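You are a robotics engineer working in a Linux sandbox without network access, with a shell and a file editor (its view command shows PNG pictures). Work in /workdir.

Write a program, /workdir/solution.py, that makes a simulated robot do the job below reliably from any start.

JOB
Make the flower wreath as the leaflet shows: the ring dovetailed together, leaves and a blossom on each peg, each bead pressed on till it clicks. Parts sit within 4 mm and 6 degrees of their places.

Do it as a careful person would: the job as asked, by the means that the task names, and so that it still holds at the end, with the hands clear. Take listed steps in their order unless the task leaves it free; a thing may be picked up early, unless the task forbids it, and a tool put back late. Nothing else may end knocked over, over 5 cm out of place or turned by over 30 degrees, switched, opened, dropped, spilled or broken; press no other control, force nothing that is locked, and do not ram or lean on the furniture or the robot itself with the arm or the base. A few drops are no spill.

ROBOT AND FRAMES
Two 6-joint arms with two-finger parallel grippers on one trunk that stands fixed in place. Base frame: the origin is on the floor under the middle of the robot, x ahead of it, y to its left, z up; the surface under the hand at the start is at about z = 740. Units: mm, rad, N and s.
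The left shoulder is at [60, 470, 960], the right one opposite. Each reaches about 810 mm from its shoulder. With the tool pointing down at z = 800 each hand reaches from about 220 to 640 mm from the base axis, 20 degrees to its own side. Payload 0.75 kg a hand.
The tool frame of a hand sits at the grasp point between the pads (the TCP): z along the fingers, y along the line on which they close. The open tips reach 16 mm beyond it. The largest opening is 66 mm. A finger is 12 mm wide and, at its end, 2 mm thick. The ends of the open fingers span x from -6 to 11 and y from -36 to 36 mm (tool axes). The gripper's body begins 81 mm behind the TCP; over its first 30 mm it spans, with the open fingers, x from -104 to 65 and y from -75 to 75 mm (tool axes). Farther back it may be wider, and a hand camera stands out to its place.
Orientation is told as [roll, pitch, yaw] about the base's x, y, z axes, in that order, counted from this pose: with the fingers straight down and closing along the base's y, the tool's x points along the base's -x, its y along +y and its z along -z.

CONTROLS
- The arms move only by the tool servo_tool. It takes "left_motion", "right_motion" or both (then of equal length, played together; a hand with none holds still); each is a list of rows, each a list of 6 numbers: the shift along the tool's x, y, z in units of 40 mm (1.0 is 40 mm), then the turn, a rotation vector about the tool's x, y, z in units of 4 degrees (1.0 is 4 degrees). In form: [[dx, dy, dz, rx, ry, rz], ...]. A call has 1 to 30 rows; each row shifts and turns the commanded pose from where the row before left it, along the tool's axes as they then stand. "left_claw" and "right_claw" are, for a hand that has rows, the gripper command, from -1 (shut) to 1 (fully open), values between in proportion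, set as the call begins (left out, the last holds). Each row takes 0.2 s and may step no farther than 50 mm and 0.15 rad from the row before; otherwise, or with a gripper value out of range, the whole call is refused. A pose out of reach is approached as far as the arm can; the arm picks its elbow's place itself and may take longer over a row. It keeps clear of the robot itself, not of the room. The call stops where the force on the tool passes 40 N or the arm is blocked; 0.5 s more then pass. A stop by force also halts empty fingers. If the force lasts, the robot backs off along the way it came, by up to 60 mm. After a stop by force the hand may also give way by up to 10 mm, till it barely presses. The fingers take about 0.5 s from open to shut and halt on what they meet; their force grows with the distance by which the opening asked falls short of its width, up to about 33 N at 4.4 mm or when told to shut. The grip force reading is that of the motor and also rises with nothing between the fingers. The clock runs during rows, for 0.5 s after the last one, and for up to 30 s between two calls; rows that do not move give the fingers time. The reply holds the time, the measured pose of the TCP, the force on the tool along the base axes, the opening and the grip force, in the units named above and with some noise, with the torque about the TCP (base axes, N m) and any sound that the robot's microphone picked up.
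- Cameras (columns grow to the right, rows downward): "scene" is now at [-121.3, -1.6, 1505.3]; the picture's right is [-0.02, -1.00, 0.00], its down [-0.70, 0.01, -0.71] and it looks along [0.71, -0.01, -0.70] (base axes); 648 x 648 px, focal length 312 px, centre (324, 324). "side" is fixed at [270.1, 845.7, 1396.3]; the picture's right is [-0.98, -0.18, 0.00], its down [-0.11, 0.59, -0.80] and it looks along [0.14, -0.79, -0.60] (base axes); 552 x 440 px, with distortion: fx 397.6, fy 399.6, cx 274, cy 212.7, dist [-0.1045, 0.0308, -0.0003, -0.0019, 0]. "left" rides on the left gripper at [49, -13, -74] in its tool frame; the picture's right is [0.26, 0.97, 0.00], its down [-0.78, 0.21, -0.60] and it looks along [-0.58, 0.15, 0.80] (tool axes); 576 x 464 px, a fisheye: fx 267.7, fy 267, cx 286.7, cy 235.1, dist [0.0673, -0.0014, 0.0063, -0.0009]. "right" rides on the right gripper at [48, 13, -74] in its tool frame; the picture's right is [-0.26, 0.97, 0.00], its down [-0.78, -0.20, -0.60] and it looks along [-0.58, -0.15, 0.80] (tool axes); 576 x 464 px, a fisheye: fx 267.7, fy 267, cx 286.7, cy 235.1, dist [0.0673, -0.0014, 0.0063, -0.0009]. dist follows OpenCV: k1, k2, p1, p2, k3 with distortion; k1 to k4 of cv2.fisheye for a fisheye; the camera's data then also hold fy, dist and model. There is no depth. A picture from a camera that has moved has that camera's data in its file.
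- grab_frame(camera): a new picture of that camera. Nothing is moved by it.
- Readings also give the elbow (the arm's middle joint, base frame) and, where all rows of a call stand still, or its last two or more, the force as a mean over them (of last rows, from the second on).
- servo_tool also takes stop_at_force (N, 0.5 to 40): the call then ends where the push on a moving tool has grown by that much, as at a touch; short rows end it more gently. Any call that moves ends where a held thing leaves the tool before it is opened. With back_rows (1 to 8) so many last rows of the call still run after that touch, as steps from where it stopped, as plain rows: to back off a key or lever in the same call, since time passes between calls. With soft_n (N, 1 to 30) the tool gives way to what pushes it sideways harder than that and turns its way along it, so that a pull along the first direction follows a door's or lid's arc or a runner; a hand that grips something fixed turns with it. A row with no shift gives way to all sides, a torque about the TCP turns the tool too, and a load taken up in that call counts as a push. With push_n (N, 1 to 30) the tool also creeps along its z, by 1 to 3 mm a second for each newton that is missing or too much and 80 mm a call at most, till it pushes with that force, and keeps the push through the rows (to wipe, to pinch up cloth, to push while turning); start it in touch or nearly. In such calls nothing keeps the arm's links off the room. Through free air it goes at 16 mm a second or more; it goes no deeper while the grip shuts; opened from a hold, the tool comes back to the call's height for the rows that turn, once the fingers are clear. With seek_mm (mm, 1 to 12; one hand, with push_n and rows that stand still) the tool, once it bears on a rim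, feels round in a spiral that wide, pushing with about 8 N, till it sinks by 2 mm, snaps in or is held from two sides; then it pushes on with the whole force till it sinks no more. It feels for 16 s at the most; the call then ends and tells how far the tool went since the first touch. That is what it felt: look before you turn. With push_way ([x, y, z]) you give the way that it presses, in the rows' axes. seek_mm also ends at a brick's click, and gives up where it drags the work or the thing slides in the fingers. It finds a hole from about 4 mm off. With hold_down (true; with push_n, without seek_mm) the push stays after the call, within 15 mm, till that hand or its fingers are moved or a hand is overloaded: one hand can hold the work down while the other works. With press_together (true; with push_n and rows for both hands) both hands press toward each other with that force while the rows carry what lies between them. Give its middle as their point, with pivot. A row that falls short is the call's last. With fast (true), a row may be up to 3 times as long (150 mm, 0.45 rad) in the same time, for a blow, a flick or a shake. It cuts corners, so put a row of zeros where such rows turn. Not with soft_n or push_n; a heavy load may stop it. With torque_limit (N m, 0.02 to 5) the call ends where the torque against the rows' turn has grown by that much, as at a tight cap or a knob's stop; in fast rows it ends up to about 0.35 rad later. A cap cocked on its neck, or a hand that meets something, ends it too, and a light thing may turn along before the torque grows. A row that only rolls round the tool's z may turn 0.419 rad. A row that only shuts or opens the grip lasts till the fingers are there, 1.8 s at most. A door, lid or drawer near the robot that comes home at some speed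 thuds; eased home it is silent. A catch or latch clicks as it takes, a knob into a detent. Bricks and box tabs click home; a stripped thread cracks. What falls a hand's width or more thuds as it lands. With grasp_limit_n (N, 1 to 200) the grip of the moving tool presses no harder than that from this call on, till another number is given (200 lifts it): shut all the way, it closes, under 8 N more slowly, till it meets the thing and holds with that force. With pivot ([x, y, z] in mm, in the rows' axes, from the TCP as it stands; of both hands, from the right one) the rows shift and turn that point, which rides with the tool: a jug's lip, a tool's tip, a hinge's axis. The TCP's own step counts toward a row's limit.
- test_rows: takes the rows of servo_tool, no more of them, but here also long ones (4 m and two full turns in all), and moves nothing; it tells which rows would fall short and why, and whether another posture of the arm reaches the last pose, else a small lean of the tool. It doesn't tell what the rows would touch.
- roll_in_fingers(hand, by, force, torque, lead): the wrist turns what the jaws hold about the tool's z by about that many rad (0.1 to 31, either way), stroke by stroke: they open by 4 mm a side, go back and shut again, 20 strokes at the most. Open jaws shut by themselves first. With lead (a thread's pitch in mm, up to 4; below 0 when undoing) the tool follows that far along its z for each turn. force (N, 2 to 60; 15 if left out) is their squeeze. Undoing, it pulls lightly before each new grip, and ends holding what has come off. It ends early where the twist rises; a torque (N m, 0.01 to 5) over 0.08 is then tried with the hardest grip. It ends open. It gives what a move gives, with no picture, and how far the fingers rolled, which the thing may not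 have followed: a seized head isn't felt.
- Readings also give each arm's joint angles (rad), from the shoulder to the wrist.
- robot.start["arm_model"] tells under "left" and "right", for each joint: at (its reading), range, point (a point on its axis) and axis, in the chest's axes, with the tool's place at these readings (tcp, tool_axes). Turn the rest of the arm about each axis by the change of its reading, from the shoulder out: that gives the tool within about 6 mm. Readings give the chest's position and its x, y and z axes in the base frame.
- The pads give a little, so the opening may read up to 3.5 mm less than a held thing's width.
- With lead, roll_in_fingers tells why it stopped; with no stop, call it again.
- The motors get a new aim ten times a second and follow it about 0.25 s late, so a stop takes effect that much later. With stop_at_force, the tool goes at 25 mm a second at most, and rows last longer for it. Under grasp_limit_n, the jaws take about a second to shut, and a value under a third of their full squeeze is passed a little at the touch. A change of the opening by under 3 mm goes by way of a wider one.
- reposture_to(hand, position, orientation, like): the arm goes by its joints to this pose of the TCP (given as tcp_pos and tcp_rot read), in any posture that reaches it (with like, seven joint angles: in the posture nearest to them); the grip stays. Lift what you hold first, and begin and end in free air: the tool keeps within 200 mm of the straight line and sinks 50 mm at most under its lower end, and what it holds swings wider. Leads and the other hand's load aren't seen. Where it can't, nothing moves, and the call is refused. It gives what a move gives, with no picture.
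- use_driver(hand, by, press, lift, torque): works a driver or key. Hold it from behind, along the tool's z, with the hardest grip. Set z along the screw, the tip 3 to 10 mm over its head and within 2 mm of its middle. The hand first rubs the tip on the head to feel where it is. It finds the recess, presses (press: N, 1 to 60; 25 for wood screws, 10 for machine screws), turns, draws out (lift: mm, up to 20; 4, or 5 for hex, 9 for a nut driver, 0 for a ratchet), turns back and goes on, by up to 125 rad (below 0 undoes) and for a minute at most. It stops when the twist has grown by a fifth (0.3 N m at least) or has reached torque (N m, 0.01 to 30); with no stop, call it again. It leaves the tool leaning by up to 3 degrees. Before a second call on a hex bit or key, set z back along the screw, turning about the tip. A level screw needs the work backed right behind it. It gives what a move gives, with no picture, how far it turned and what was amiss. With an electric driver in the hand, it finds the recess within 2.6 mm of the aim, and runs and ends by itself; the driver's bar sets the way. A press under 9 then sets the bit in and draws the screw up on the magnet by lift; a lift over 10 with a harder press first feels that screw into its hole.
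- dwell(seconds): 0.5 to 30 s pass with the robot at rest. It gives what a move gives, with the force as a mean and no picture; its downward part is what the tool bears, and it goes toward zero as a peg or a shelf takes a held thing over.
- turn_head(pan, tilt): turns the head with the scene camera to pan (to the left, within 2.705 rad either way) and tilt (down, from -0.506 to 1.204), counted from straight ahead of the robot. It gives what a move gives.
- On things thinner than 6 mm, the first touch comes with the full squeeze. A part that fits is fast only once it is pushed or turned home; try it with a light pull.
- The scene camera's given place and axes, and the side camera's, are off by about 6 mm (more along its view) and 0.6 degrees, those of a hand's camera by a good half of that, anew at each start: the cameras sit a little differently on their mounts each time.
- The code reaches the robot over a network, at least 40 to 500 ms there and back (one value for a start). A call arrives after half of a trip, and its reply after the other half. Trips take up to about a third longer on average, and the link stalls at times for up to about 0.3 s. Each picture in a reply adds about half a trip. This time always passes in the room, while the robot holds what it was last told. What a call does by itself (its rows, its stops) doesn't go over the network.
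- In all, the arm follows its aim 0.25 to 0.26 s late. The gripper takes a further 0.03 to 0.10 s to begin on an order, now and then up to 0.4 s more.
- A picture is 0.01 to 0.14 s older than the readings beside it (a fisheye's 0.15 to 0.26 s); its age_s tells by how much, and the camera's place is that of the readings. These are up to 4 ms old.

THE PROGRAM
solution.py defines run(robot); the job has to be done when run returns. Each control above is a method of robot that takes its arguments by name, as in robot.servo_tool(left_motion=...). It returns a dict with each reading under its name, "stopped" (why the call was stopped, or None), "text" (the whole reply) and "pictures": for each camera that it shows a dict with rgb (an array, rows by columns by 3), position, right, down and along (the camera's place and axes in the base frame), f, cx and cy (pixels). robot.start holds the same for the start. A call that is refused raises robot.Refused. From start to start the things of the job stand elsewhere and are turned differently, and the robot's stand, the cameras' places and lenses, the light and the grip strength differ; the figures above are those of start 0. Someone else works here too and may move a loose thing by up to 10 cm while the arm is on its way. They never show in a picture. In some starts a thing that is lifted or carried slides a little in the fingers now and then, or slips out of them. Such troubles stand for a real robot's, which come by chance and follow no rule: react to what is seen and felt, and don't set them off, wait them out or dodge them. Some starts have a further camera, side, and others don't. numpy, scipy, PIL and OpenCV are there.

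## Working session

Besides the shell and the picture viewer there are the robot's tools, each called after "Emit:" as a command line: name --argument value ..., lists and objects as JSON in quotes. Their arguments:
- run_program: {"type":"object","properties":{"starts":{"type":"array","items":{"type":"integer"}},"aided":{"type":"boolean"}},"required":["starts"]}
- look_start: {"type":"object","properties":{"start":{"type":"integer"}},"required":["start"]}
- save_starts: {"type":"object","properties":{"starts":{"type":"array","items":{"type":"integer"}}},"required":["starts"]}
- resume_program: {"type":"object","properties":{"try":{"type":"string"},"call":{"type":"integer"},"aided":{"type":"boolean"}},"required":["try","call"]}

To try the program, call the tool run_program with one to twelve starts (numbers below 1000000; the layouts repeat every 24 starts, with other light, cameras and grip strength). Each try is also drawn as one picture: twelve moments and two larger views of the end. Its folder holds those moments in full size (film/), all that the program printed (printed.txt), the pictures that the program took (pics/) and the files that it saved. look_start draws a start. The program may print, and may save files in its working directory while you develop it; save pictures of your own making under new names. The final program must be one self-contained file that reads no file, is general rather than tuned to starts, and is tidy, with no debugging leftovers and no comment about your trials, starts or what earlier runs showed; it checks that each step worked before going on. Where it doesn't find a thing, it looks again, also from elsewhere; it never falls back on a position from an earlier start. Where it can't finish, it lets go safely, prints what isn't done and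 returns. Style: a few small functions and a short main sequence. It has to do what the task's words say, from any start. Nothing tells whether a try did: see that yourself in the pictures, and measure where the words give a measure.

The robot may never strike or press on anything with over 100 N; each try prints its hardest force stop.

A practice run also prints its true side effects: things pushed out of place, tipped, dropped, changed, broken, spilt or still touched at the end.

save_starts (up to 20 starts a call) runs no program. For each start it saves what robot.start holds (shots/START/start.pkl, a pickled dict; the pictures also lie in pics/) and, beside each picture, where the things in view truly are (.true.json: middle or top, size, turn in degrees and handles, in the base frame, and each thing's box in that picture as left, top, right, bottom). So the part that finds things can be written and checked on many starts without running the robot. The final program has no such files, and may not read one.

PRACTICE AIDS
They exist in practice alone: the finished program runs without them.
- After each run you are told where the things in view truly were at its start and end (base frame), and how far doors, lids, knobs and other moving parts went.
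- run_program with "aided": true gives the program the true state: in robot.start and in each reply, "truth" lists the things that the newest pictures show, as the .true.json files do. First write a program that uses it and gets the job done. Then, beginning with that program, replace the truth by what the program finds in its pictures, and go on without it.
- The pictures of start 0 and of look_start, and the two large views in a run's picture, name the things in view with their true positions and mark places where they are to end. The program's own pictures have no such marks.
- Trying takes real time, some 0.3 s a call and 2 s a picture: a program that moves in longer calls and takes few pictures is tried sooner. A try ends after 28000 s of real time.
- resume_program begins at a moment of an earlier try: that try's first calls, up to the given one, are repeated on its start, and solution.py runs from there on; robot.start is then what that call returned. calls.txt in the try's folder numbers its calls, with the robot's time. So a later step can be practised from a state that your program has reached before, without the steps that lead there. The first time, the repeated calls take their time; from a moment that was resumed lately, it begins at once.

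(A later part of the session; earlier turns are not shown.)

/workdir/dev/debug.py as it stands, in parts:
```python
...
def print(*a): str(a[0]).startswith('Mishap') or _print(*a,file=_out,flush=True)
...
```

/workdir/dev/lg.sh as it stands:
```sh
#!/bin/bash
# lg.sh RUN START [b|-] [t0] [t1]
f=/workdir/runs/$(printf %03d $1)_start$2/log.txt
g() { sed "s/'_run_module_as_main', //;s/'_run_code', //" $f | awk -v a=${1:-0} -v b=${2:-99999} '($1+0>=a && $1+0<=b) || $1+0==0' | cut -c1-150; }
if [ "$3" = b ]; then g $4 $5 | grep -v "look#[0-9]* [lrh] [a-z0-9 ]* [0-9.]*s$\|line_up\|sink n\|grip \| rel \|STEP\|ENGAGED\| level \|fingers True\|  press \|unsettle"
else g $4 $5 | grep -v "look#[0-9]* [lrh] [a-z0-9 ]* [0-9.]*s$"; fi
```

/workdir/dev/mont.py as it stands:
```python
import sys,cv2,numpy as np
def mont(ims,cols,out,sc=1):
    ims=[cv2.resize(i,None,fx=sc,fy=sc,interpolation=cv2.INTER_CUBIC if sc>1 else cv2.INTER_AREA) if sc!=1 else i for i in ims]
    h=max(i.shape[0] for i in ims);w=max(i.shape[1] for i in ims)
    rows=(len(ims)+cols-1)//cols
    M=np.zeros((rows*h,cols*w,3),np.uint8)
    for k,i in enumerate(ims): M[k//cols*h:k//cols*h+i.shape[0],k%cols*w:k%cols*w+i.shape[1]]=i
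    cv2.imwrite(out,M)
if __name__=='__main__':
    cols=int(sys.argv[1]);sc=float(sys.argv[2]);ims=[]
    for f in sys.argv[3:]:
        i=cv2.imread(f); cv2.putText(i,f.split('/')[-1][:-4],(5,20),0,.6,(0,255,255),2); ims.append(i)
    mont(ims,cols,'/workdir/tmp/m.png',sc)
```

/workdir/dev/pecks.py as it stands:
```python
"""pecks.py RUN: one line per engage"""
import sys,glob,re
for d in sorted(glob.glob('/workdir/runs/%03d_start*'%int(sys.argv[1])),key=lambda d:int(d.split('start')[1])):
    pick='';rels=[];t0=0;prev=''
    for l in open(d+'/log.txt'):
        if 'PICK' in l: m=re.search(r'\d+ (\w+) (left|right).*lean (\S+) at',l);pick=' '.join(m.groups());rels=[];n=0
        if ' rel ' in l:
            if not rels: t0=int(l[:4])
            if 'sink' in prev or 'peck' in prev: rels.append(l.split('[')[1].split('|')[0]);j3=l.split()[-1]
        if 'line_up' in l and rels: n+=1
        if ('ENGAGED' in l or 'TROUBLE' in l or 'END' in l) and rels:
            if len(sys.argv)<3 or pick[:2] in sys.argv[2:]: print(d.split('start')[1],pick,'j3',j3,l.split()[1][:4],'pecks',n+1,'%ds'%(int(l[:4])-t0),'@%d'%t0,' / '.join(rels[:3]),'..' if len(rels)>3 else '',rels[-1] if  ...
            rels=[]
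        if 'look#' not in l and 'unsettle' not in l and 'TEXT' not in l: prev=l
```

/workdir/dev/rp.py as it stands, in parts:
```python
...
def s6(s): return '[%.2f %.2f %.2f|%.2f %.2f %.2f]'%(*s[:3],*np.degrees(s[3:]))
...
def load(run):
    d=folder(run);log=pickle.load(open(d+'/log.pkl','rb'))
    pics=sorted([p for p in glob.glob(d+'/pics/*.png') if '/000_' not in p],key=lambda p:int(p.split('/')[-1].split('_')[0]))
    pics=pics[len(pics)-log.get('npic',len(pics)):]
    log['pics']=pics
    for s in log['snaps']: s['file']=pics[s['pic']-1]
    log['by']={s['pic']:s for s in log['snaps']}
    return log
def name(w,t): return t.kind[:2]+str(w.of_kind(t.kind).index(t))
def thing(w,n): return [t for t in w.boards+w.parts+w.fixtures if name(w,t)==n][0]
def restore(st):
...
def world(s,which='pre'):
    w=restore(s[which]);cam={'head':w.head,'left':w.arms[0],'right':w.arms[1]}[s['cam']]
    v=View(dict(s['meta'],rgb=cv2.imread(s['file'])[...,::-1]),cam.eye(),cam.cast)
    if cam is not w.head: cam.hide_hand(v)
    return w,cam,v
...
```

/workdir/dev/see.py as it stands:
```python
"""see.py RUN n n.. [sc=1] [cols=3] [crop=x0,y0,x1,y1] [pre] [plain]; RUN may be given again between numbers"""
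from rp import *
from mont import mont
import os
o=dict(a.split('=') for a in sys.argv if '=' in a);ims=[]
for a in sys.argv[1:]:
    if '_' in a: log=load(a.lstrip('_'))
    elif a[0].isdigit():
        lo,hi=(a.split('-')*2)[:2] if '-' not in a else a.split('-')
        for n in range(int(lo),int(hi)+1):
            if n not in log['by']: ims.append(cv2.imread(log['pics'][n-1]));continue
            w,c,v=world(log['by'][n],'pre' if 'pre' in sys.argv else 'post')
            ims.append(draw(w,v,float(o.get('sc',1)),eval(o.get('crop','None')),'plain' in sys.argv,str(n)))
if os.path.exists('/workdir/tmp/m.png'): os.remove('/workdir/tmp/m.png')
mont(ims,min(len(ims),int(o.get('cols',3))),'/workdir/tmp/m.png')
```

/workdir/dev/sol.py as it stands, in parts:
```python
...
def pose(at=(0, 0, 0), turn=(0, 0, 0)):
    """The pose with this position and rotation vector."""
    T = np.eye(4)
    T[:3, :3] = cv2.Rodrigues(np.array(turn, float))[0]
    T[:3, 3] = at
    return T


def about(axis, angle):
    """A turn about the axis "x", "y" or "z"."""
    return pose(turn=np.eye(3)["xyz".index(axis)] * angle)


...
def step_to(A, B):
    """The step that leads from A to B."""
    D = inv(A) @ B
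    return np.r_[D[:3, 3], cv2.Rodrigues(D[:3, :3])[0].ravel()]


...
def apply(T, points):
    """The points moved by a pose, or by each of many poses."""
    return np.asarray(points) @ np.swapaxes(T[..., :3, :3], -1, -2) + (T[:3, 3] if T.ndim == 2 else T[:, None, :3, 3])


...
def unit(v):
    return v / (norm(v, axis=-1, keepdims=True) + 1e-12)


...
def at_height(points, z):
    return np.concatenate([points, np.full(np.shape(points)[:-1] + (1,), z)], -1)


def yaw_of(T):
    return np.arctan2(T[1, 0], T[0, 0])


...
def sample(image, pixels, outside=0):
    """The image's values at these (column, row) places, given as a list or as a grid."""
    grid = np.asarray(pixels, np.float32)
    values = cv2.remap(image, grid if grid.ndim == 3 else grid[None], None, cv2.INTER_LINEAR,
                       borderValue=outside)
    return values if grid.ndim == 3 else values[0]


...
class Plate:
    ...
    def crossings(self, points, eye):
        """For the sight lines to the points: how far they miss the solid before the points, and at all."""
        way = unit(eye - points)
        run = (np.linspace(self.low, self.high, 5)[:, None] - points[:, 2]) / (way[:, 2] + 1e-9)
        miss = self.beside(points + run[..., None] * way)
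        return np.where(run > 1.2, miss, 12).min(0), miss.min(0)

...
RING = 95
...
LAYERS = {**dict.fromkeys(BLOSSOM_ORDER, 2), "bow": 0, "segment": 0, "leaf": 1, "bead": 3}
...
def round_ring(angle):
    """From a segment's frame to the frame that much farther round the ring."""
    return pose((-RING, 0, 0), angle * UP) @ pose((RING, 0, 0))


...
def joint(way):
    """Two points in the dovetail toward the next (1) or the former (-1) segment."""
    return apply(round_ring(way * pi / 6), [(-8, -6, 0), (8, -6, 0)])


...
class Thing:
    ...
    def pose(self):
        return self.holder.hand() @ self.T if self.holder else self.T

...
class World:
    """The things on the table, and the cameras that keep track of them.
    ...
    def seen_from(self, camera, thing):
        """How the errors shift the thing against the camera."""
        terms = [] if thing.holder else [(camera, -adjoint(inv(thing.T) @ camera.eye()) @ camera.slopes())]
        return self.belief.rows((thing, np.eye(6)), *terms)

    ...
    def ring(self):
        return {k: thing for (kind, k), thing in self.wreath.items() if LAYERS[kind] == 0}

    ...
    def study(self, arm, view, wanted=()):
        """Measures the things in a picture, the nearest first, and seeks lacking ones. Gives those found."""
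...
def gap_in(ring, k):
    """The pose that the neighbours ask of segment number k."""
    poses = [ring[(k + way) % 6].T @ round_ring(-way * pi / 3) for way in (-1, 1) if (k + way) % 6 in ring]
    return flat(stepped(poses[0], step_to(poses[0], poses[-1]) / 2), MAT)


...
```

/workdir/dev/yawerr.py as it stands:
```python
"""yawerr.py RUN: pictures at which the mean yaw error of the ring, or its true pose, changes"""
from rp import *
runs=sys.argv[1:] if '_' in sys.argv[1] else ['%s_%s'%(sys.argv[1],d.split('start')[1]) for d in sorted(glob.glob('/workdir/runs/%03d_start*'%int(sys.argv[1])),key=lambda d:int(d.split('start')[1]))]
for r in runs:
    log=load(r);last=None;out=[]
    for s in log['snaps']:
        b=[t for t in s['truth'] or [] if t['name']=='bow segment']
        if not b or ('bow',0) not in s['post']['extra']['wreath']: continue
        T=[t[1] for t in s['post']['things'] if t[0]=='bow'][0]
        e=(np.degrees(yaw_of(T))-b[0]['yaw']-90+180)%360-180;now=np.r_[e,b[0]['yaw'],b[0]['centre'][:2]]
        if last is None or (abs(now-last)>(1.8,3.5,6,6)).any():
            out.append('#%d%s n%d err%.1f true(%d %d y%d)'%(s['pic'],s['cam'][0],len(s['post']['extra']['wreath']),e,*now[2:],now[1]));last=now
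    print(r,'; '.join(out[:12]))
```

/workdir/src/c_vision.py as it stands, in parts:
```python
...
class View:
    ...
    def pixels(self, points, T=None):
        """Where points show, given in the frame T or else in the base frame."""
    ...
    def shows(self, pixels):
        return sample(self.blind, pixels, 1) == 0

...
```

View /workdir/tmp/m.png

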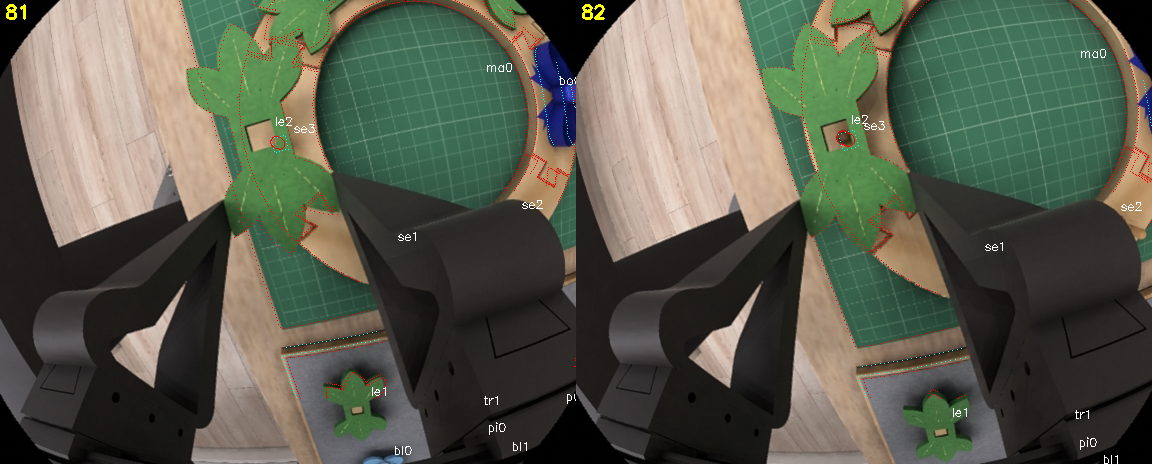

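```bash
cd /workdir && cat > dev/replay.py <<'E'
"""replay.py RUN n: each measurement in that picture"""
from rp import *
import sol
bf=sol.best_fit;last=[None]
def spy(*a,**k): last[0]=bf(*a,**k);return last[0]
sol.best_fit=spy
me=World.measure
def m(w,t,a,v,slack=None):
    last[0]=None;y=yaw_of(w.ring()[0].T) if 0 in w.ring() else 0;H=w.seen_from(a,t);d=np.sqrt(np.diag(H@w.belief.P@H.T));r=me(w,t,a,v,slack);F=last[0]
    if F: print(' ',name(w,t),r,'' if slack is None else 'SLACK','hits',F.hits,'%.2f'%F.share,s6(F.step),'doubt',s6(d),'ring %+.1f'%np.degrees((yaw_of(w.ring()[0].T) if 0 in w.ring() else 0)-y))
    return r
World.measure=m
for a in sys.argv[1:]:
    if '_' in a: log=load(a);continue
    s=log['by'][int(a)];w,c,v=world(s);print(a,s['wanted'],s['post']['extra']['wreath'].values())
    w.study(c,v,[thing(w,n) for n in s['wanted']])
E
python3 dev/replay.py 20_2 82 20_0 211 20_7 107 20_5 35 20_9 109 | cut -c1-150
```

```text
82 ['le2'] dict_values(['bo0', 'se0', 'se2', 'se1', 'se3', 'se4', 'le4', 'le0'])
  le2 True  hits 142 0.91 [0.05 0.09 -0.26|-0.23 -0.33 -0.05] doubt [0.16 0.16 0.29|0.67 0.48 0.16] ring -0.0
  se3 True  hits 67 0.98 [0.02 -0.28 0.93|0.27 -0.05 -0.27] doubt [0.39 0.41 0.46|0.19 0.21 0.17] ring -0.0
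  se1 True  hits 37 1.00 [-0.04 0.37 -0.00|-0.24 0.07 0.60] doubt [0.27 0.32 0.36|0.18 0.19 0.17] ring -0.0
  le0 True  hits 51 0.93 [0.58 0.58 -0.51|-0.18 -0.51 0.42] doubt [0.25 0.25 0.45|0.58 0.46 0.19] ring -0.0
  se4 True  hits 29 0.83 [3.39 0.45 -0.65|-1.70 0.08 3.05] doubt [0.20 0.21 0.33|0.18 0.19 0.17] ring +3.0
  se2 True  hits 53 1.00 [1.51 2.82 0.29|-0.08 0.07 3.67] doubt [0.57 2.18 0.41|0.16 0.16 0.71] ring +3.4
  bo0 True  hits 69 1.00 [-0.55 0.24 -0.24|-0.19 -0.86 1.07] doubt [1.28 0.82 0.44|0.16 0.17 0.74] ring +0.8
  ma0 True  hits 83 1.00 [0.31 -0.36 0.05|-0.21 -0.22 0.10] doubt [0.33 0.35 0.41|0.16 0.16 0.11] ring +0.0
211 ['le0'] dict_values(['bo0', 'se0', 'se3', 'se1', 'se4', 'se2', 'le4'])
  le0 True  hits 89 0.85 [-0.09 -0.05 -0.16|-0.06 -0.16 0.03] doubt [0.16 0.16 0.27|0.72 0.45 0.16] ring +0.0
  se3 True  hits 41 1.00 [-0.31 0.12 0.66|0.88 -0.53 -0.39] doubt [0.38 0.39 0.50|0.29 0.38 0.17] ring -0.0
  be1 True  hits 21 0.57 [0.41 0.18 1.36|0.41 1.07 -0.15] doubt [0.27 0.27 0.40|0.99 1.00 0.99] ring +0.0
  le4 True  hits 68 0.82 [0.46 0.41 -0.47|0.37 -0.88 0.17] doubt [0.24 0.23 0.40|0.20 0.21 0.16] ring +0.0
  se0 True  hits 53 0.89 [1.45 0.46 0.37|-0.99 0.35 2.49] doubt [0.19 0.20 0.31|0.20 0.20 0.15] ring +2.3
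  bo0 True  hits 22 0.85 [1.97 -0.61 0.51|-0.76 0.62 1.86] doubt [0.90 0.71 0.41|0.21 0.27 0.54] ring +1.3
  se2 True  hits 80 0.88 [-1.68 -2.29 0.29|-0.96 0.20 2.11] doubt [0.45 0.99 0.43|0.22 0.20 0.40] ring +2.1
  se1 True  hits 67 0.96 [-1.24 -0.12 -0.15|-0.78 0.41 0.12] doubt [1.28 1.16 0.39|0.17 0.17 0.87] ring +0.6
  ma0 True  hits 68 0.96 [0.27 -0.67 -0.29|0.43 -0.20 0.14] doubt [0.27 0.29 0.35|0.14 0.17 0.11] ring -0.0
  tr0 True  hits 90 1.00 [-0.03 0.17 0.06|0.06 0.18 0.10] doubt [0.64 0.35 0.66|0.16 0.19 0.12] ring -0.0
107 ['le3'] dict_values(['bo0', 'se2', 'se3', 'se1', 'se4', 'se0', 'le4', 'le1', 'le0'])
  le3 True  hits 95 0.89 [0.00 -0.03 0.25|-0.23 0.21 -0.01] doubt [0.16 0.16 0.28|0.75 0.45 0.16] ring -0.0
  se1 True  hits 51 1.00 [-0.06 -0.43 -0.38|0.63 -0.50 0.21] doubt [0.40 0.40 0.48|0.20 0.21 0.16] ring -0.0
  le0 True  hits 102 0.84 [0.49 0.59 0.24|0.14 -1.17 0.21] doubt [0.24 0.26 0.42|0.20 0.20 0.16] ring -0.0
  se0 True  hits 54 0.65 [1.18 0.82 1.13|-0.62 0.74 2.48] doubt [0.19 0.21 0.31|0.19 0.19 0.15] ring +2.2
  se4 True  hits 42 0.89 [2.60 -0.24 0.73|-1.44 0.98 1.07] doubt [0.87 0.68 0.36|0.18 0.22 0.52] ring +1.4
  bo0 True  hits 65 0.97 [0.13 -1.64 -0.27|-0.63 -0.98 2.54] doubt [0.38 0.86 0.45|0.17 0.17 0.37] ring +2.7
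  se2 True  hits 65 1.00 [-1.09 3.10 -0.03|-0.88 0.07 1.09] doubt [1.22 1.52 0.40|0.18 0.19 1.02] ring +1.7
  ma0 True  hits 95 1.00 [-0.84 0.29 0.13|-0.22 0.19 -0.31] doubt [0.40 0.39 0.42|0.17 0.15 0.13] ring +0.0
  le1 False  hits 0 0.00 [-2.26 0.32 0.20|0.41 0.49 1.49] doubt [0.69 0.55 0.35|0.19 0.17 0.46] ring +0.0
35 ['se1'] dict_values(['bo0', 'se0'])
  se1 True  hits 180 0.93 [0.01 0.10 0.07|-0.38 0.22 0.04] doubt [0.16 0.17 0.26|0.44 0.55 0.16] ring -0.0
  bo0 True  hits 45 0.88 [2.03 -0.18 1.81|-0.39 0.28 -4.31] doubt [0.66 0.69 0.78|0.25 0.25 0.27] ring -4.2
  se0 False  hits 112 0.58 [3.63 3.32 -3.87|-0.81 9.39 -1.88] doubt [0.93 0.75 0.57|0.24 0.23 0.56] ring +0.0
  ma0 True  hits 119 0.97 [0.41 -0.27 -0.62|-0.13 0.06 0.09] doubt [0.74 0.73 0.57|0.23 0.26 0.20] ring -0.0
  se0 False  hits 110 0.58 [3.57 3.21 -3.82|-0.77 9.40 -1.89] doubt [0.93 0.75 0.56|0.24 0.22 0.56] ring +0.0
109 ['pu1'] dict_values(['bo0', 'se1', 'se3', 'se0', 'se4', 'se2', 'le4', 'le0', 'le3', 'le2', 'le1', 'bl0'])
  pu1 True  hits 171 1.00 [-0.43 -0.93 0.34|-0.24 -0.09 0.01] doubt [1.06 1.02 0.98|0.30 0.30 0.28] ring -0.0
  bl1 True  hits 169 1.00 [0.37 0.02 0.07|0.12 0.13 -0.01] doubt [0.27 0.34 0.60|0.29 0.29 0.25] ring -0.0
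  pu0 True  hits 20 1.00 [0.00 -0.11 0.04|0.07 0.15 0.11] doubt [0.18 0.33 0.55|0.25 0.24 0.18] ring -0.0
  se3 False  hits 19 0.59 [-1.27 1.40 1.86|-1.52 -0.71 -2.05] doubt [0.51 0.73 1.08|0.17 0.24 0.30] ring +0.0
  tr1 True  hits 157 1.00 [-0.44 -0.06 -0.64|0.15 0.11 -0.07] doubt [0.40 0.35 0.49|0.23 0.22 0.12] ring +0.0
  se3 False  hits 19 0.59 [-1.28 1.37 1.76|-1.51 -0.73 -2.04] doubt [0.51 0.72 1.04|0.17 0.23 0.30] ring +0.0
  se3 True SLACK hits 22 0.69 [-1.86 -3.34 0.61|-0.27 -4.03 -7.01] doubt [0.51 0.72 1.04|0.17 0.23 0.30] ring -9.2
```

```bash
cd /workdir && sed -n '/    def pixels/,/^def find_edges/p' src/c_vision.py; sed -n '/^def search/,$p' src/c_vision.py; cat > dev/t1.py <<'E'
from rp import *
# matched filter of seams over the ring's turn
pts=np.array([(21,0),(6.25,0),(9.8,-12.3),(-9.8,-12.3),(-6.25,0),(-21,0)])+(RING,0)
P=[];W=[]
for a,b in zip(pts,pts[1:]):
    n=int(norm(b-a)/1.2)
    for u in np.linspace(0,1,n+2)[1:-1]: P.append(a+(b-a)*u);W.append(unit(b-a))
R=pose((-RING,0,0))@about('z',pi/6)
P=np.array(P);W=np.array(W);k=abs(P[:,0]-RING)<19.5;P,W=P[k],W[k]
SP=apply(R,at_height(P,8.7));SN=at_height(W[:,::-1]*(1,-1),0)@R[:3,:3].T
def scan(w,v):
    ring=w.ring();grey=np.log(v.rgb.sum(2)+15);eye=v.T[:3,3];out=[];cnt=[]
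    for sl in np.arange(-20,20.1,.5):
        vals=[]
        for k,t in ring.items():
            if (k+1)%6 not in ring: continue
            T=t.T@round_ring(sl/RING);px=v.pixels(SP,T);n=unit(v.pixels(SP+.1*SN,T)-px)
            ok=v.shows(px)&(norm(apply(T,SP)-eye,axis=1)<200)
            for o in w.parts:
                if o.holder or LAYERS[o.kind] or o.kind=='bow':
                    so=o.solids[o.kind=='bow'];ok&=so.crossings(apply(inv(o.pose)@T,SP),apply(inv(o.pose),eye))[0]>1.5
            if ok.any():
                a,b,c=[sample(grey,px[ok]+d*n[ok]) for d in(-2.5,0,2.5)]
                vals+=list((np.minimum(a,c)-b).clip(-.1,.3))
        out.append(np.sum(vals)/(len(vals)+20));cnt.append(len(vals))
    return np.array(out),cnt
for r in sys.argv[1:]:
    log=load(r);row=[]
    for s in log['snaps']:
        if 5<=len(s['pre']['extra']['wreath'])<=8 and s['pic']%2==0:
            w,c,v=world(s);o,cnt=scan(w,v);i=o.argmax()
            if cnt[i]>15: row.append('%d:n%d %.1f %.0f/%.0f'%(s['pic'],cnt[i],i/2-20,1e3*o[i],1e3*o[abs(np.arange(81)-i)>5].max()))
    print(r,' | '.join(row[:22]))
E
python3 dev/t1.py 20_1 20_2 20_3 20_7 20_8 20_9 20_11
```

```text
    def pixels(self, points, T=None):
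        """Where points show, given in the frame T or else in the base frame."""
        seen = apply(inv(self.T) if T is None else inv(self.T) @ T, points)
        off = np.hypot(seen[..., 0], seen[..., 1]) + 1e-9
        angle = np.arctan2(off, seen[..., 2])
        angle = angle if self.fisheye else np.tan(np.minimum(angle, 1.4))
        radius = angle * np.polyval(self.bend, np.minimum(angle, 1.5) ** 2)
        return seen[..., :2] * (radius / off)[..., None] * self.focal + self.centre

    def rays(self, pixels):
        """The sight lines through these pixels, along the base axes."""
        flat = (pixels - self.centre) / self.focal
        angle = radius = norm(flat, axis=-1, keepdims=True)
        for _ in range(10):
            angle = radius / np.polyval(self.bend, angle ** 2)
        angle = angle if self.fisheye else np.arctan(angle)
        return np.concatenate([unit(flat) * np.sin(angle), np.cos(angle)], -1) @ self.T[:3, :3].T

    def shows(self, pixels):
        return sample(self.blind, pixels, 1) == 0

    def shown_share(self, solid, T):
        return self.shows(self.pixels(at_height(solid.rim, 0), T)).mean()

    def contrast(self, solid, poses):
        """For each pose of a board, how much more of its colour shows just within its rim than just outside."""
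        inner, outer = (self.pixels(at_height(solid.rim[::4] * size, solid.high), poses) for size in (0.93, 1.07))
        within, outside = (self.likeness(sample(self.rgb, pixels), solid.hue) for pixels in (inner, outer))
        return ((within - outside) * self.shows(inner) * self.shows(outer)).sum(1)

    def likeness(self, rgb, hue):
        """How well colours match a hue, from 0 to 1."""
        if hue == "black":
            return np.clip(1.2 - rgb.mean(-1) / 130, 0, 1)
        colour = chroma(rgb) - self.cast
        if hue == "felt":
            return np.clip(1.25 - norm(colour, axis=-1) / 0.25, 0, 1)
        a, b = np.array(HUES[hue]) / np.dot(HUES[hue], HUES[hue])
        along, across = colour @ (a, b), abs(colour @ (-b, a))
        return np.clip(np.minimum(along - 1.5 * across, 9 if hue == "yellow" else 5 - 2 * along), 0, 1)


def find_edges(view, solid, T, others, reach):
def search(view, kind, low, high, z, count):
    """The count best places for a thing that lies flat at height z, between the corners low and high.

    Gives (score, pose) pairs, best first. The score is the share of the outline where its colour ends.
    """
    solid = SHAPES[kind][0]
    cell = 2 if solid is BOARD else 1.5 if kind in SETS else 4
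    half = int((norm(solid.outline, axis=1).max() + 8) / cell)
    axes = [np.arange(a - half * cell, b + (half + 1) * cell, cell) for a, b in zip(low, high)]
    pixels = view.pixels(at_height(np.stack(np.meshgrid(*axes), -1), z + solid.high * (kind != "bead")))
    rgb, shown = sample(view.rgb, pixels), view.shows(pixels)
    match = view.likeness(rgb, solid.hue)
    slopes = slopes_of(match, 1)
    inside = np.clip(2.5 * cv2.dilate(match, np.ones((5, 5))) - 0.5, 0, 1)
    slopes *= (inside * cv2.erode(np.uint8(shown), None) / (norm(slopes, axis=-1) + 0.02))[..., None]
    if kind not in SETS:
        yaws = radians(np.arange(-12.5, 13, 2.5))
    else:
        yaws = [0] if kind == "bead" else np.arange(0, 2 * pi / SYMMETRY.get(kind, 1), radians(7.5))
    best, turn = -np.inf, 0.0
    for yaw in yaws:
        stamp = np.zeros((2 * half + 1,) * 2, np.float32)
        outline = apply(about("z", yaw), at_height(solid.outline, 0))[:, :2]
        stamp = slopes_of(cv2.fillPoly(stamp, [np.int32((outline / cell + half) * 16)], 1, shift=4), 0.7)
        score = cv2.matchTemplate(slopes, stamp / norm(stamp, axis=-1).sum(), cv2.TM_CCORR)
        best, turn = np.maximum(best, score), np.where(score > best, yaw, turn)
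    if solid is BOARD:
        ribbon = cv2.dilate(np.float32(view.likeness(rgb, "navy") > 0.3) * shown, np.ones((4, 4)))
        best *= (cv2.GaussianBlur(ribbon, (0, 0), 15 / cell)[half:-half, half:-half] > 0.08) == (kind == "bow")
    places = []
    for _ in range(count):
        _, score, _, (column, row) = cv2.minMaxLoc(best)
        places.append((score, pose((axes[0][column + half], axes[1][row + half], z), UP * turn[row, column])))
        cv2.circle(best, (column, row), int(0.8 * np.ptp(solid.outline, axis=0).min() / cell), -9, -1)
    return places
20_1 54:n58 0.0 63/-3 | 56:n42 4.5 16/2 | 58:n40 6.5 23/-4 | 60:n40 4.0 23/17 | 62:n35 2.0 74/9 | 64:n39 3.5 97/19 | 66:n38 0.5 157/1 | 68:n42 1.0 77/23 | 70:n27 -2.0 65/6 | 74:n52 5.0 44/32 | 76:n106 0.0 163/-3 | 80:n116 2.0 56/3 | 82:n107 0.5 185/-3 | 86:n34 2.0 173/7 | 88:n37 1.0 115/8
20_2 56:n58 -0.5 150/6 | 58:n62 0.5 108/-4 | 60:n62 0.0 133/-6 | 62:n63 -0.5 46/11 | 64:n56 0.0 109/-3 | 66:n58 0.0 145/-4 | 70:n46 0.0 188/10 | 72:n96 0.5 128/10 | 74:n58 0.5 198/10 | 76:n28 0.0 167/-3 | 78:n88 0.0 164/-2 | 82:n26 0.5 134/-2 | 84:n17 -13.0 107/7 | 86:n28 -15.0 109/22 | 88:n18 -13.0 101/29 | 90:n18 -12.5 105/24 | 96:n25 -13.5 71/36 | 98:n18 -12.0 78/27 | 108:n25 -16.5 34/-4 | 110:n25 -17.0 79/19 | 112:n29 -15.5 100/40 | 114:n32 -15.5 57/36
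20_3 68:n61 1.0 157/-4 | 70:n100 1.0 88/-4 | 74:n38 0.0 186/4 | 76:n66 -0.5 184/20 | 80:n78 0.5 165/1 | 82:n131 0.0 151/-2
20_7 54:n58 -0.5 101/18 | 58:n53 1.5 124/13 | 84:n60 0.0 62/13 | 86:n67 0.5 74/2 | 88:n94 0.5 190/5 | 94:n52 -1.0 75/-5 | 96:n43 0.0 168/4 | 100:n94 0.5 151/13 | 102:n82 0.5 150/1
20_8 56:n47 1.5 176/-3 | 64:n41 -1.5 143/28 | 66:n74 0.5 151/0 | 70:n221 -0.5 43/-2 | 72:n234 1.5 68/-3 | 74:n17 0.5 138/1 | 76:n47 1.0 151/8 | 82:n65 0.5 119/1
20_9 58:n58 -1.5 47/11 | 60:n26 -1.0 123/6 | 66:n65 0.5 139/13 | 68:n101 0.0 199/0 | 72:n39 2.0 19/12 | 74:n36 0.0 133/2 | 78:n61 0.0 185/5 | 80:n95 0.0 218/-0 | 154:n58 -20.0 -14/-15 | 156:n61 17.5 -14/-15 | 158:n84 -1.5 -12/-12 | 180:n32 -10.5 -2/-3
20_11 72:n105 0.5 164/2 | 74:n119 0.0 214/1 | 78:n123 0.5 227/-2 | 80:n134 -0.5 140/-3 | 84:n32 0.5 165/8 | 86:n76 1.5 24/4
```

```bash
cd /workdir && cp dev/t1.py dev/t_seam.py; python3 dev/see.py 20_5 35 pre sc=1; cp tmp/m.png tmp/a.png; python3 dev/see.py 20_5 36 39; python3 -c "
import cv2,numpy as np
cv2.imwrite('tmp/m.png',np.hstack([cv2.imread('tmp/a.png'),cv2.imread('tmp/m.png')]))"; python3 dev/replay.py 20_5 34 36 37 39| cut -c1-150; bash dev/lg.sh 20 5 b 225 330 | cut -c1-170
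```

```text
34 ['se1'] dict_values(['bo0', 'se0'])
  se1 True  hits 184 0.89 [-0.36 -0.65 0.54|0.11 0.37 2.65] doubt [1.66 1.65 1.23|3.17 3.17 3.17] ring +0.0
  bo0 False  hits 16 0.56 [0.08 0.82 0.34|0.67 0.15 -2.38] doubt [2.49 1.57 1.54|0.32 0.51 0.47] ring +0.0
  se0 True  hits 265 0.95 [0.21 1.89 -0.17|0.39 -0.05 0.29] doubt [1.29 2.88 1.46|0.50 0.33 0.38] ring +0.0
  be0 True  hits 19 0.58 [0.56 -2.39 0.22|1.29 -0.36 -0.13] doubt [0.93 0.61 0.95|1.03 1.04 1.02] ring +0.0
  ma0 True  hits 197 1.00 [0.79 -0.19 0.17|-0.18 -0.00 0.11] doubt [0.61 0.58 0.65|0.21 0.26 0.16] ring -0.0
  tr0 True  hits 115 0.96 [-0.92 -1.59 -0.25|0.04 -0.28 -0.21] doubt [0.72 0.67 0.71|0.22 0.27 0.17] ring -0.0
  bo0 True  hits 60 0.89 [-0.39 0.95 -0.76|-0.40 -0.73 -0.39] doubt [0.48 0.55 0.55|0.22 0.22 0.34] ring -0.1
36 ['se1'] dict_values(['bo0', 'se0'])
  se1 True  hits 174 0.89 [-0.03 0.05 -0.06|0.53 0.15 -0.07] doubt [0.23 0.23 0.35|1.53 1.55 0.32] ring -0.0
  bo0 True  hits 48 0.81 [0.52 0.03 -0.95|-0.07 1.92 -0.07] doubt [1.13 1.14 0.75|0.47 0.60 0.64] ring +0.0
  se0 True  hits 155 0.61 [-6.17 -1.60 -0.52|0.17 -0.59 0.02] doubt [1.10 0.86 0.63|0.27 0.25 0.74] ring -0.5
  ma0 True  hits 99 0.97 [0.15 -0.26 -0.25|-0.08 -0.08 0.01] doubt [0.82 0.79 0.54|0.24 0.25 0.22] ring -0.0
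37 ['se1'] dict_values(['bo0', 'se0'])
  se1 True  hits 173 0.86 [0.01 0.14 0.05|0.73 -0.02 -0.10] doubt [0.13 0.14 0.21|0.43 0.52 0.14] ring -0.0
  bo0 True  hits 41 0.78 [1.16 3.42 0.03|1.51 1.01 0.46] doubt [1.24 1.21 0.45|0.40 0.54 0.79] ring +0.3
  se0 True  hits 183 0.71 [-1.13 2.69 0.19|-0.16 -0.09 1.56] doubt [0.59 0.54 0.49|0.39 0.39 0.35] ring +1.3
  ma0 True  hits 112 0.98 [0.26 -0.37 -0.02|-0.06 -0.09 0.02] doubt [0.77 0.76 0.53|0.23 0.24 0.21] ring -0.0
39 ['se1'] dict_values(['bo0', 'se0'])
  se1 True  hits 165 0.89 [0.01 0.28 0.04|0.68 0.13 0.01] doubt [0.13 0.14 0.21|0.44 0.53 0.15] ring -0.0
  bo0 True  hits 55 0.80 [-0.14 -0.97 -0.20|-0.59 1.52 -1.15] doubt [0.45 0.53 0.48|0.32 0.46 0.27] ring -0.5
  se0 True  hits 237 0.89 [-0.58 -0.14 0.57|-0.02 0.28 0.35] doubt [0.51 0.38 0.44|0.31 0.32 0.28] ring -0.0
  ma0 True  hits 101 0.99 [0.65 -0.06 -0.20|-0.00 -0.31 -0.13] doubt [0.71 0.71 0.51|0.22 0.23 0.20] ring +0.0
   0 fingers False [-2.2 3.0 -7.4|0.1 -0.0 0.1]
   0 fingers False [3.0 0.6 -2.7|-0.1 0.0 0.0]
 234 PUT se0 (434.5 146.3 742.9 y98.7 t0.0) 0[-0.2 1.0 -0.3|0.0 -0.1 0.3]
 234 PICK call 108 se1 left cost 21.0 w6 (558.1 260.8 746.5 y1.2 t0.1) lean 11 at [ 0.   0.  16.5] to (348.0 -4.0 743.0 y30.0 t0.0)
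 288 PUT se1 (348.9 -5.2 743.1 y29.3 t0.1)
 288 PICK call 131 se1 right cost 4.1 w42 (348.9 -5.2 743.1 y29.3 t0.1) lean 37 at [0.  0.  4.5] to (540.4 17.5 743.0 y-21.6 t0.0)
: too many troubles
```

View /workdir/tmp/m.png

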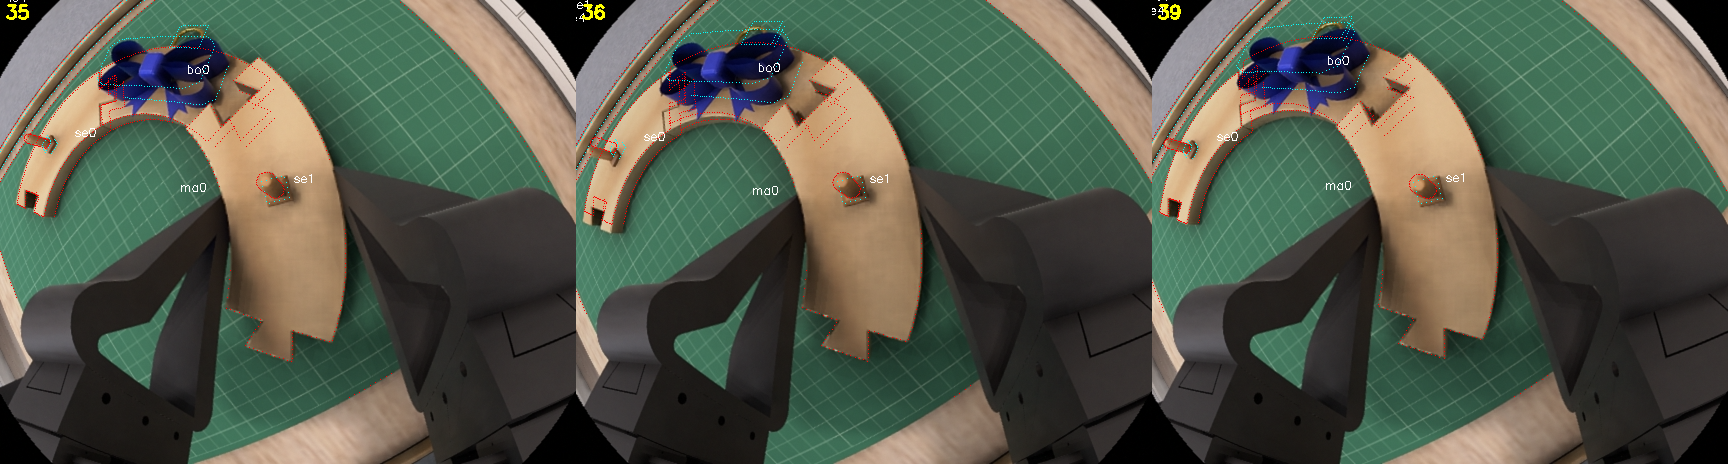

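```bash
cd /workdir && f(){ bash dev/lg.sh 20 $1 - $2 $3 | grep -v "fingers\|Error\|line_up" | cut -c1-110; }; f 1 438 530; echo;  f 7 585 660 | grep -v sink
```

```text
 441  sink n 1 off 0.70 -0.5
 441    rel [0.9 0.8 5.6|-1.1 0.5 0.0] j3 1.48
 441  ENGAGED
 454  sink n 2 off 1.99 2.7
 454    rel [1.5 -2.0 9.8|1.6 0.1 -1.2] j3 1.46
 455    rel [1.0 -1.8 15.1|1.4 -0.2 -1.0] j3 1.46
 464  sink n 2 off 2.17 4.8
 464    rel [0.5 -0.9 12.3|3.2 0.1 -1.4] j3 1.45
 466    rel [-0.4 0.1 18.2|3.1 0.3 -1.6] j3 1.45
 474  sink n 2 off 3.31 6.1
 474    rel [-1.9 -0.3 12.9|3.4 0.4 -1.7] j3 1.42
 476    rel [-1.2 -0.9 14.5|3.1 -0.1 -1.4] j3 1.42
 481  sink n 2 off 3.37 6.8
 481    rel [-3.6 1.6 13.8|3.7 0.2 -0.0] j3 1.41
 483    rel [-2.7 2.3 16.6|3.4 -0.3 0.3] j3 1.41
 489  sink n 2 off 1.71 7.2
 489    rel [-2.2 2.0 13.5|3.4 0.2 0.3] j3 1.42
 491   unsettle se2 2
 491    rel [-2.9 3.5 18.8|3.6 0.5 -0.2] j3 1.41
 498  sink n 2 off 2.70 7.6
 498    rel [-3.4 4.2 12.7|3.0 0.2 0.6] j3 1.41
 499    rel [-3.8 4.8 15.3|3.0 0.2 0.5] j3 1.40
 511  sink n 2 off 2.27 6.1
 511    rel [-1.6 2.4 10.6|1.8 0.6 1.2] j3 1.42
 512    rel [-1.1 3.1 15.5|1.9 0.7 0.9] j3 1.42
 519  sink n 2 off 1.26 2.9
 519    rel [-0.8 1.6 4.6|-1.8 0.9 0.1] j3 1.41
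 519  ENGAGED
 520  sink n 1 off 1.13 1.1
 523  grip 51.5 -> 51.9
 526  level se4 -0.1 t0.7
 526 PUT se4 (356.4 79.3 743.0 y161.4 t0.0) 1[1.1 0.4 -0.4|-0.0 -0.1 -0.3] 3[1.4 -1.4 -0.1|0.0 0.1 0.4]
 526 STEP leaf 1
 526 PICK call 325 le4 left cost 1.3 w20 (402.1 418.0 759.9 y-0.1 t0.1) lean 11 at [-0.8  0.   0.5] to (428.5 

 590    rel [-0.3 1.0 9.7|-1.5 -0.1 0.3] j3 0.93
 592   unsettle se1 2
 592    rel [1.7 2.3 17.5|-1.9 -0.5 0.7] j3 0.94
 603    rel [0.0 2.0 12.5|-2.2 1.0 -0.4] j3 0.97
 605    rel [-0.1 -0.5 15.5|-2.7 0.7 -1.0] j3 0.96
 610    rel [-0.7 1.8 11.4|-1.7 0.9 0.2] j3 0.95
 614    rel [-0.1 0.8 14.7|-1.8 0.7 0.3] j3 0.95
 621    rel [-1.2 1.0 11.3|-2.0 0.4 0.2] j3 0.93
 624    rel [-0.4 0.4 15.8|-1.9 0.1 0.2] j3 0.94
 631    rel [-0.7 0.2 9.1|-0.8 0.3 -0.8] j3 0.93
 634   unsettle se1 2
 634    rel [-1.4 0.6 14.0|-0.0 -0.1 -0.5] j3 0.93
 642    rel [-0.5 -0.4 1.0|3.4 -0.1 0.3] j3 0.94
 642  ENGAGED
 645  grip 53.0 -> 52.4
 649  level se0 0.1 t1.2
 649 PUT se0 (350.8 -62.9 743.0 y169.1 t0.0) 4[1.0 -0.9 0.8|-1.1 0.6 0.6] 2[0.5 1.0 0.7|0.6 0.2 0.2]
 649 STEP leaf 1
 649 PICK call 357 le4 left cost 3.8 w44 (396.6 268.0 760.2 y0.2 t0.1) lean -22 at [25.5  0.   0.9] to (507.7 
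```

```bash
cd /workdir && cat > dev/t1.py <<'E'
from rp import *
for n in (0,1,2,3,4,7,8,9,10,11):
    log=load('20_%d'%n);row=[]
    S=[s for s in log['snaps'] if len(s['post']['extra']['wreath'])==5 and any(t[2] for t in s['post']['things'])]
    for s in S[:2]+S[4:30:6]:
        w=restore(s['post']);ring=w.ring();k=[k for k in range(6) if k not in ring][0]
        if len(ring)<5: continue
        G=gap_in(ring,k);A=[ring[(k+way)%6].T@round_ring(-way*pi/3) for way in(-1,1)]
        p=[apply(a,joint(way)).mean(0) for a,way in zip(A,(-1,1))]
        row.append('%.1f/%.1f'%(norm((p[1]-p[0])[:2])-norm(joint(1).mean(0)-joint(-1).mean(0)),np.degrees(step_to(*A)[5])))
    print(n,'chord/angle',*row)
E
python3 dev/t1.py; f(){ bash dev/lg.sh 20 $1 - $2 $3 | grep -v "fingers\|Error\|line_up" | cut -c1-110; }; f 0 545 660 | grep -v sink; f 4 372 465 | grep -v sink
```

```text
0 chord/angle -1.7/-0.7 -1.1/-1.2 -1.6/-2.1 -1.3/-3.8 0.3/-4.0 1.1/-3.9 4.7/-2.1
1 chord/angle 2.5/0.5 2.7/0.6 3.1/1.2 -0.3/-1.4 -0.9/-2.1
2 chord/angle 0.1/-0.8 0.2/-0.7 0.7/-0.5
3 chord/angle -1.9/-1.7 -1.9/-1.7 -2.2/-2.1
4 chord/angle 3.0/0.8 3.5/1.1 5.0/1.7 5.7/2.8 6.9/3.4 7.0/3.8 4.4/-0.3
7 chord/angle 3.5/-0.1 3.9/-0.9 3.2/-2.8 5.5/-1.9 1.5/-1.3 0.6/-0.9
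8 chord/angle 2.3/0.3 2.2/0.5 1.6/0.0
9 chord/angle 0.1/-0.5 -0.2/-0.7 1.0/0.3
10 chord/angle -0.1/-0.9 -0.1/-0.8
11 chord/angle -3.1/-2.0 -3.2/-2.2 -2.6/-2.7 -1.3/-2.9
 551   unsettle se2 2
 562    rel [-1.4 0.8 9.7|2.6 0.5 -0.0] j3 0.86
 565    rel [-1.8 -0.1 11.7|2.2 0.1 0.5] j3 0.86
 573    rel [0.9 -0.4 7.8|2.7 0.2 -1.2] j3 0.87
 576    rel [0.9 -0.7 7.2|2.7 0.1 -0.6] j3 0.86
 579    rel [1.2 -1.3 13.3|1.8 -0.1 -0.3] j3 0.87
 584    rel [0.5 -0.4 7.5|2.6 0.0 -0.6] j3 0.85
 587    rel [-0.1 -0.2 7.8|2.8 0.2 -0.5] j3 0.84
 589    rel [0.2 -1.9 12.2|2.5 0.2 -0.7] j3 0.83
 602    rel [-0.5 -0.2 8.7|3.3 -0.4 -0.2] j3 0.82
 603    rel [-0.3 -1.4 12.7|2.7 -0.6 -0.5] j3 0.80
 610    rel [0.9 -0.7 7.6|3.5 -0.2 -0.5] j3 0.83
 612    rel [0.6 -0.8 8.0|3.9 0.7 -0.9] j3 0.82
 616    rel [0.4 -0.8 12.9|3.3 0.7 -0.5] j3 0.81
 620    rel [-0.7 -0.1 9.1|3.6 -0.1 -0.4] j3 0.77
 622    rel [-0.5 -0.7 14.1|3.6 -0.3 -0.5] j3 0.75
 627    rel [-0.8 0.1 9.3|3.9 -0.2 -0.4] j3 0.75
 629    rel [-0.6 -0.9 13.5|3.5 -0.4 -0.8] j3 0.73
 634    rel [-1.0 1.5 9.7|4.2 -0.2 0.1] j3 0.73
 637    rel [-1.0 0.6 15.2|4.0 -0.1 -0.1] j3 0.73
 642    rel [-1.7 0.9 9.8|4.0 -0.1 0.1] j3 0.73
 644    rel [-1.4 0.1 12.9|3.6 -0.2 0.2] j3 0.73
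 654    rel [1.0 -0.5 8.7|3.1 -0.2 0.1] j3 0.75
 656    rel [0.4 -1.0 14.7|3.0 -0.3 0.1] j3 0.74
 656 TROUBLE the segment does not go in ['advance', 'dovetail', 'engage']

 379   unsettle se1 2
 386    rel [-2.0 3.1 10.9|2.2 1.1 -0.1] j3 1.46
 387    rel [-1.7 2.5 14.9|2.1 0.9 -0.2] j3 1.46
 396    rel [-1.7 3.3 11.0|2.9 0.1 0.0] j3 1.45
 398    rel [-0.7 2.6 15.8|3.3 0.1 -0.2] j3 1.45
 404    rel [-1.8 2.9 11.5|5.1 0.4 -0.0] j3 1.45
 406    rel [-0.3 1.4 14.4|4.9 0.1 0.3] j3 1.45
 415    rel [-2.3 2.0 11.9|6.1 0.7 0.4] j3 1.45
 418    rel [-0.7 2.5 15.7|5.9 0.7 0.2] j3 1.45
 427    rel [-0.4 2.2 10.9|5.9 0.2 0.5] j3 1.44
 428    rel [0.4 0.4 13.3|5.5 -0.0 0.2] j3 1.44
 432    rel [-4.6 5.2 11.2|6.0 0.6 1.0] j3 1.41
 434    rel [-4.7 3.9 15.1|5.9 0.4 0.8] j3 1.41
 440    rel [0.6 -0.4 9.9|5.1 -0.0 -0.9] j3 1.42
 443    rel [1.5 -0.1 16.2|5.1 -0.0 -1.1] j3 1.41
 450    rel [-1.1 2.5 12.1|6.0 0.5 0.0] j3 1.40
 451    rel [-0.1 1.6 14.5|5.7 0.3 0.0] j3 1.40
 455    rel [-2.7 -0.5 11.0|5.6 0.1 0.0] j3 1.39
 457    rel [-2.0 -1.4 13.2|5.3 0.0 0.1] j3 1.39
 461    rel [1.0 -0.3 8.7|4.6 1.3 -0.6] j3 1.37
 463    rel [1.4 -0.1 14.7|4.4 1.4 -0.5] j3 1.38
 463 TROUBLE the segment does not go in ['advance', 'dovetail', 'engage']
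```

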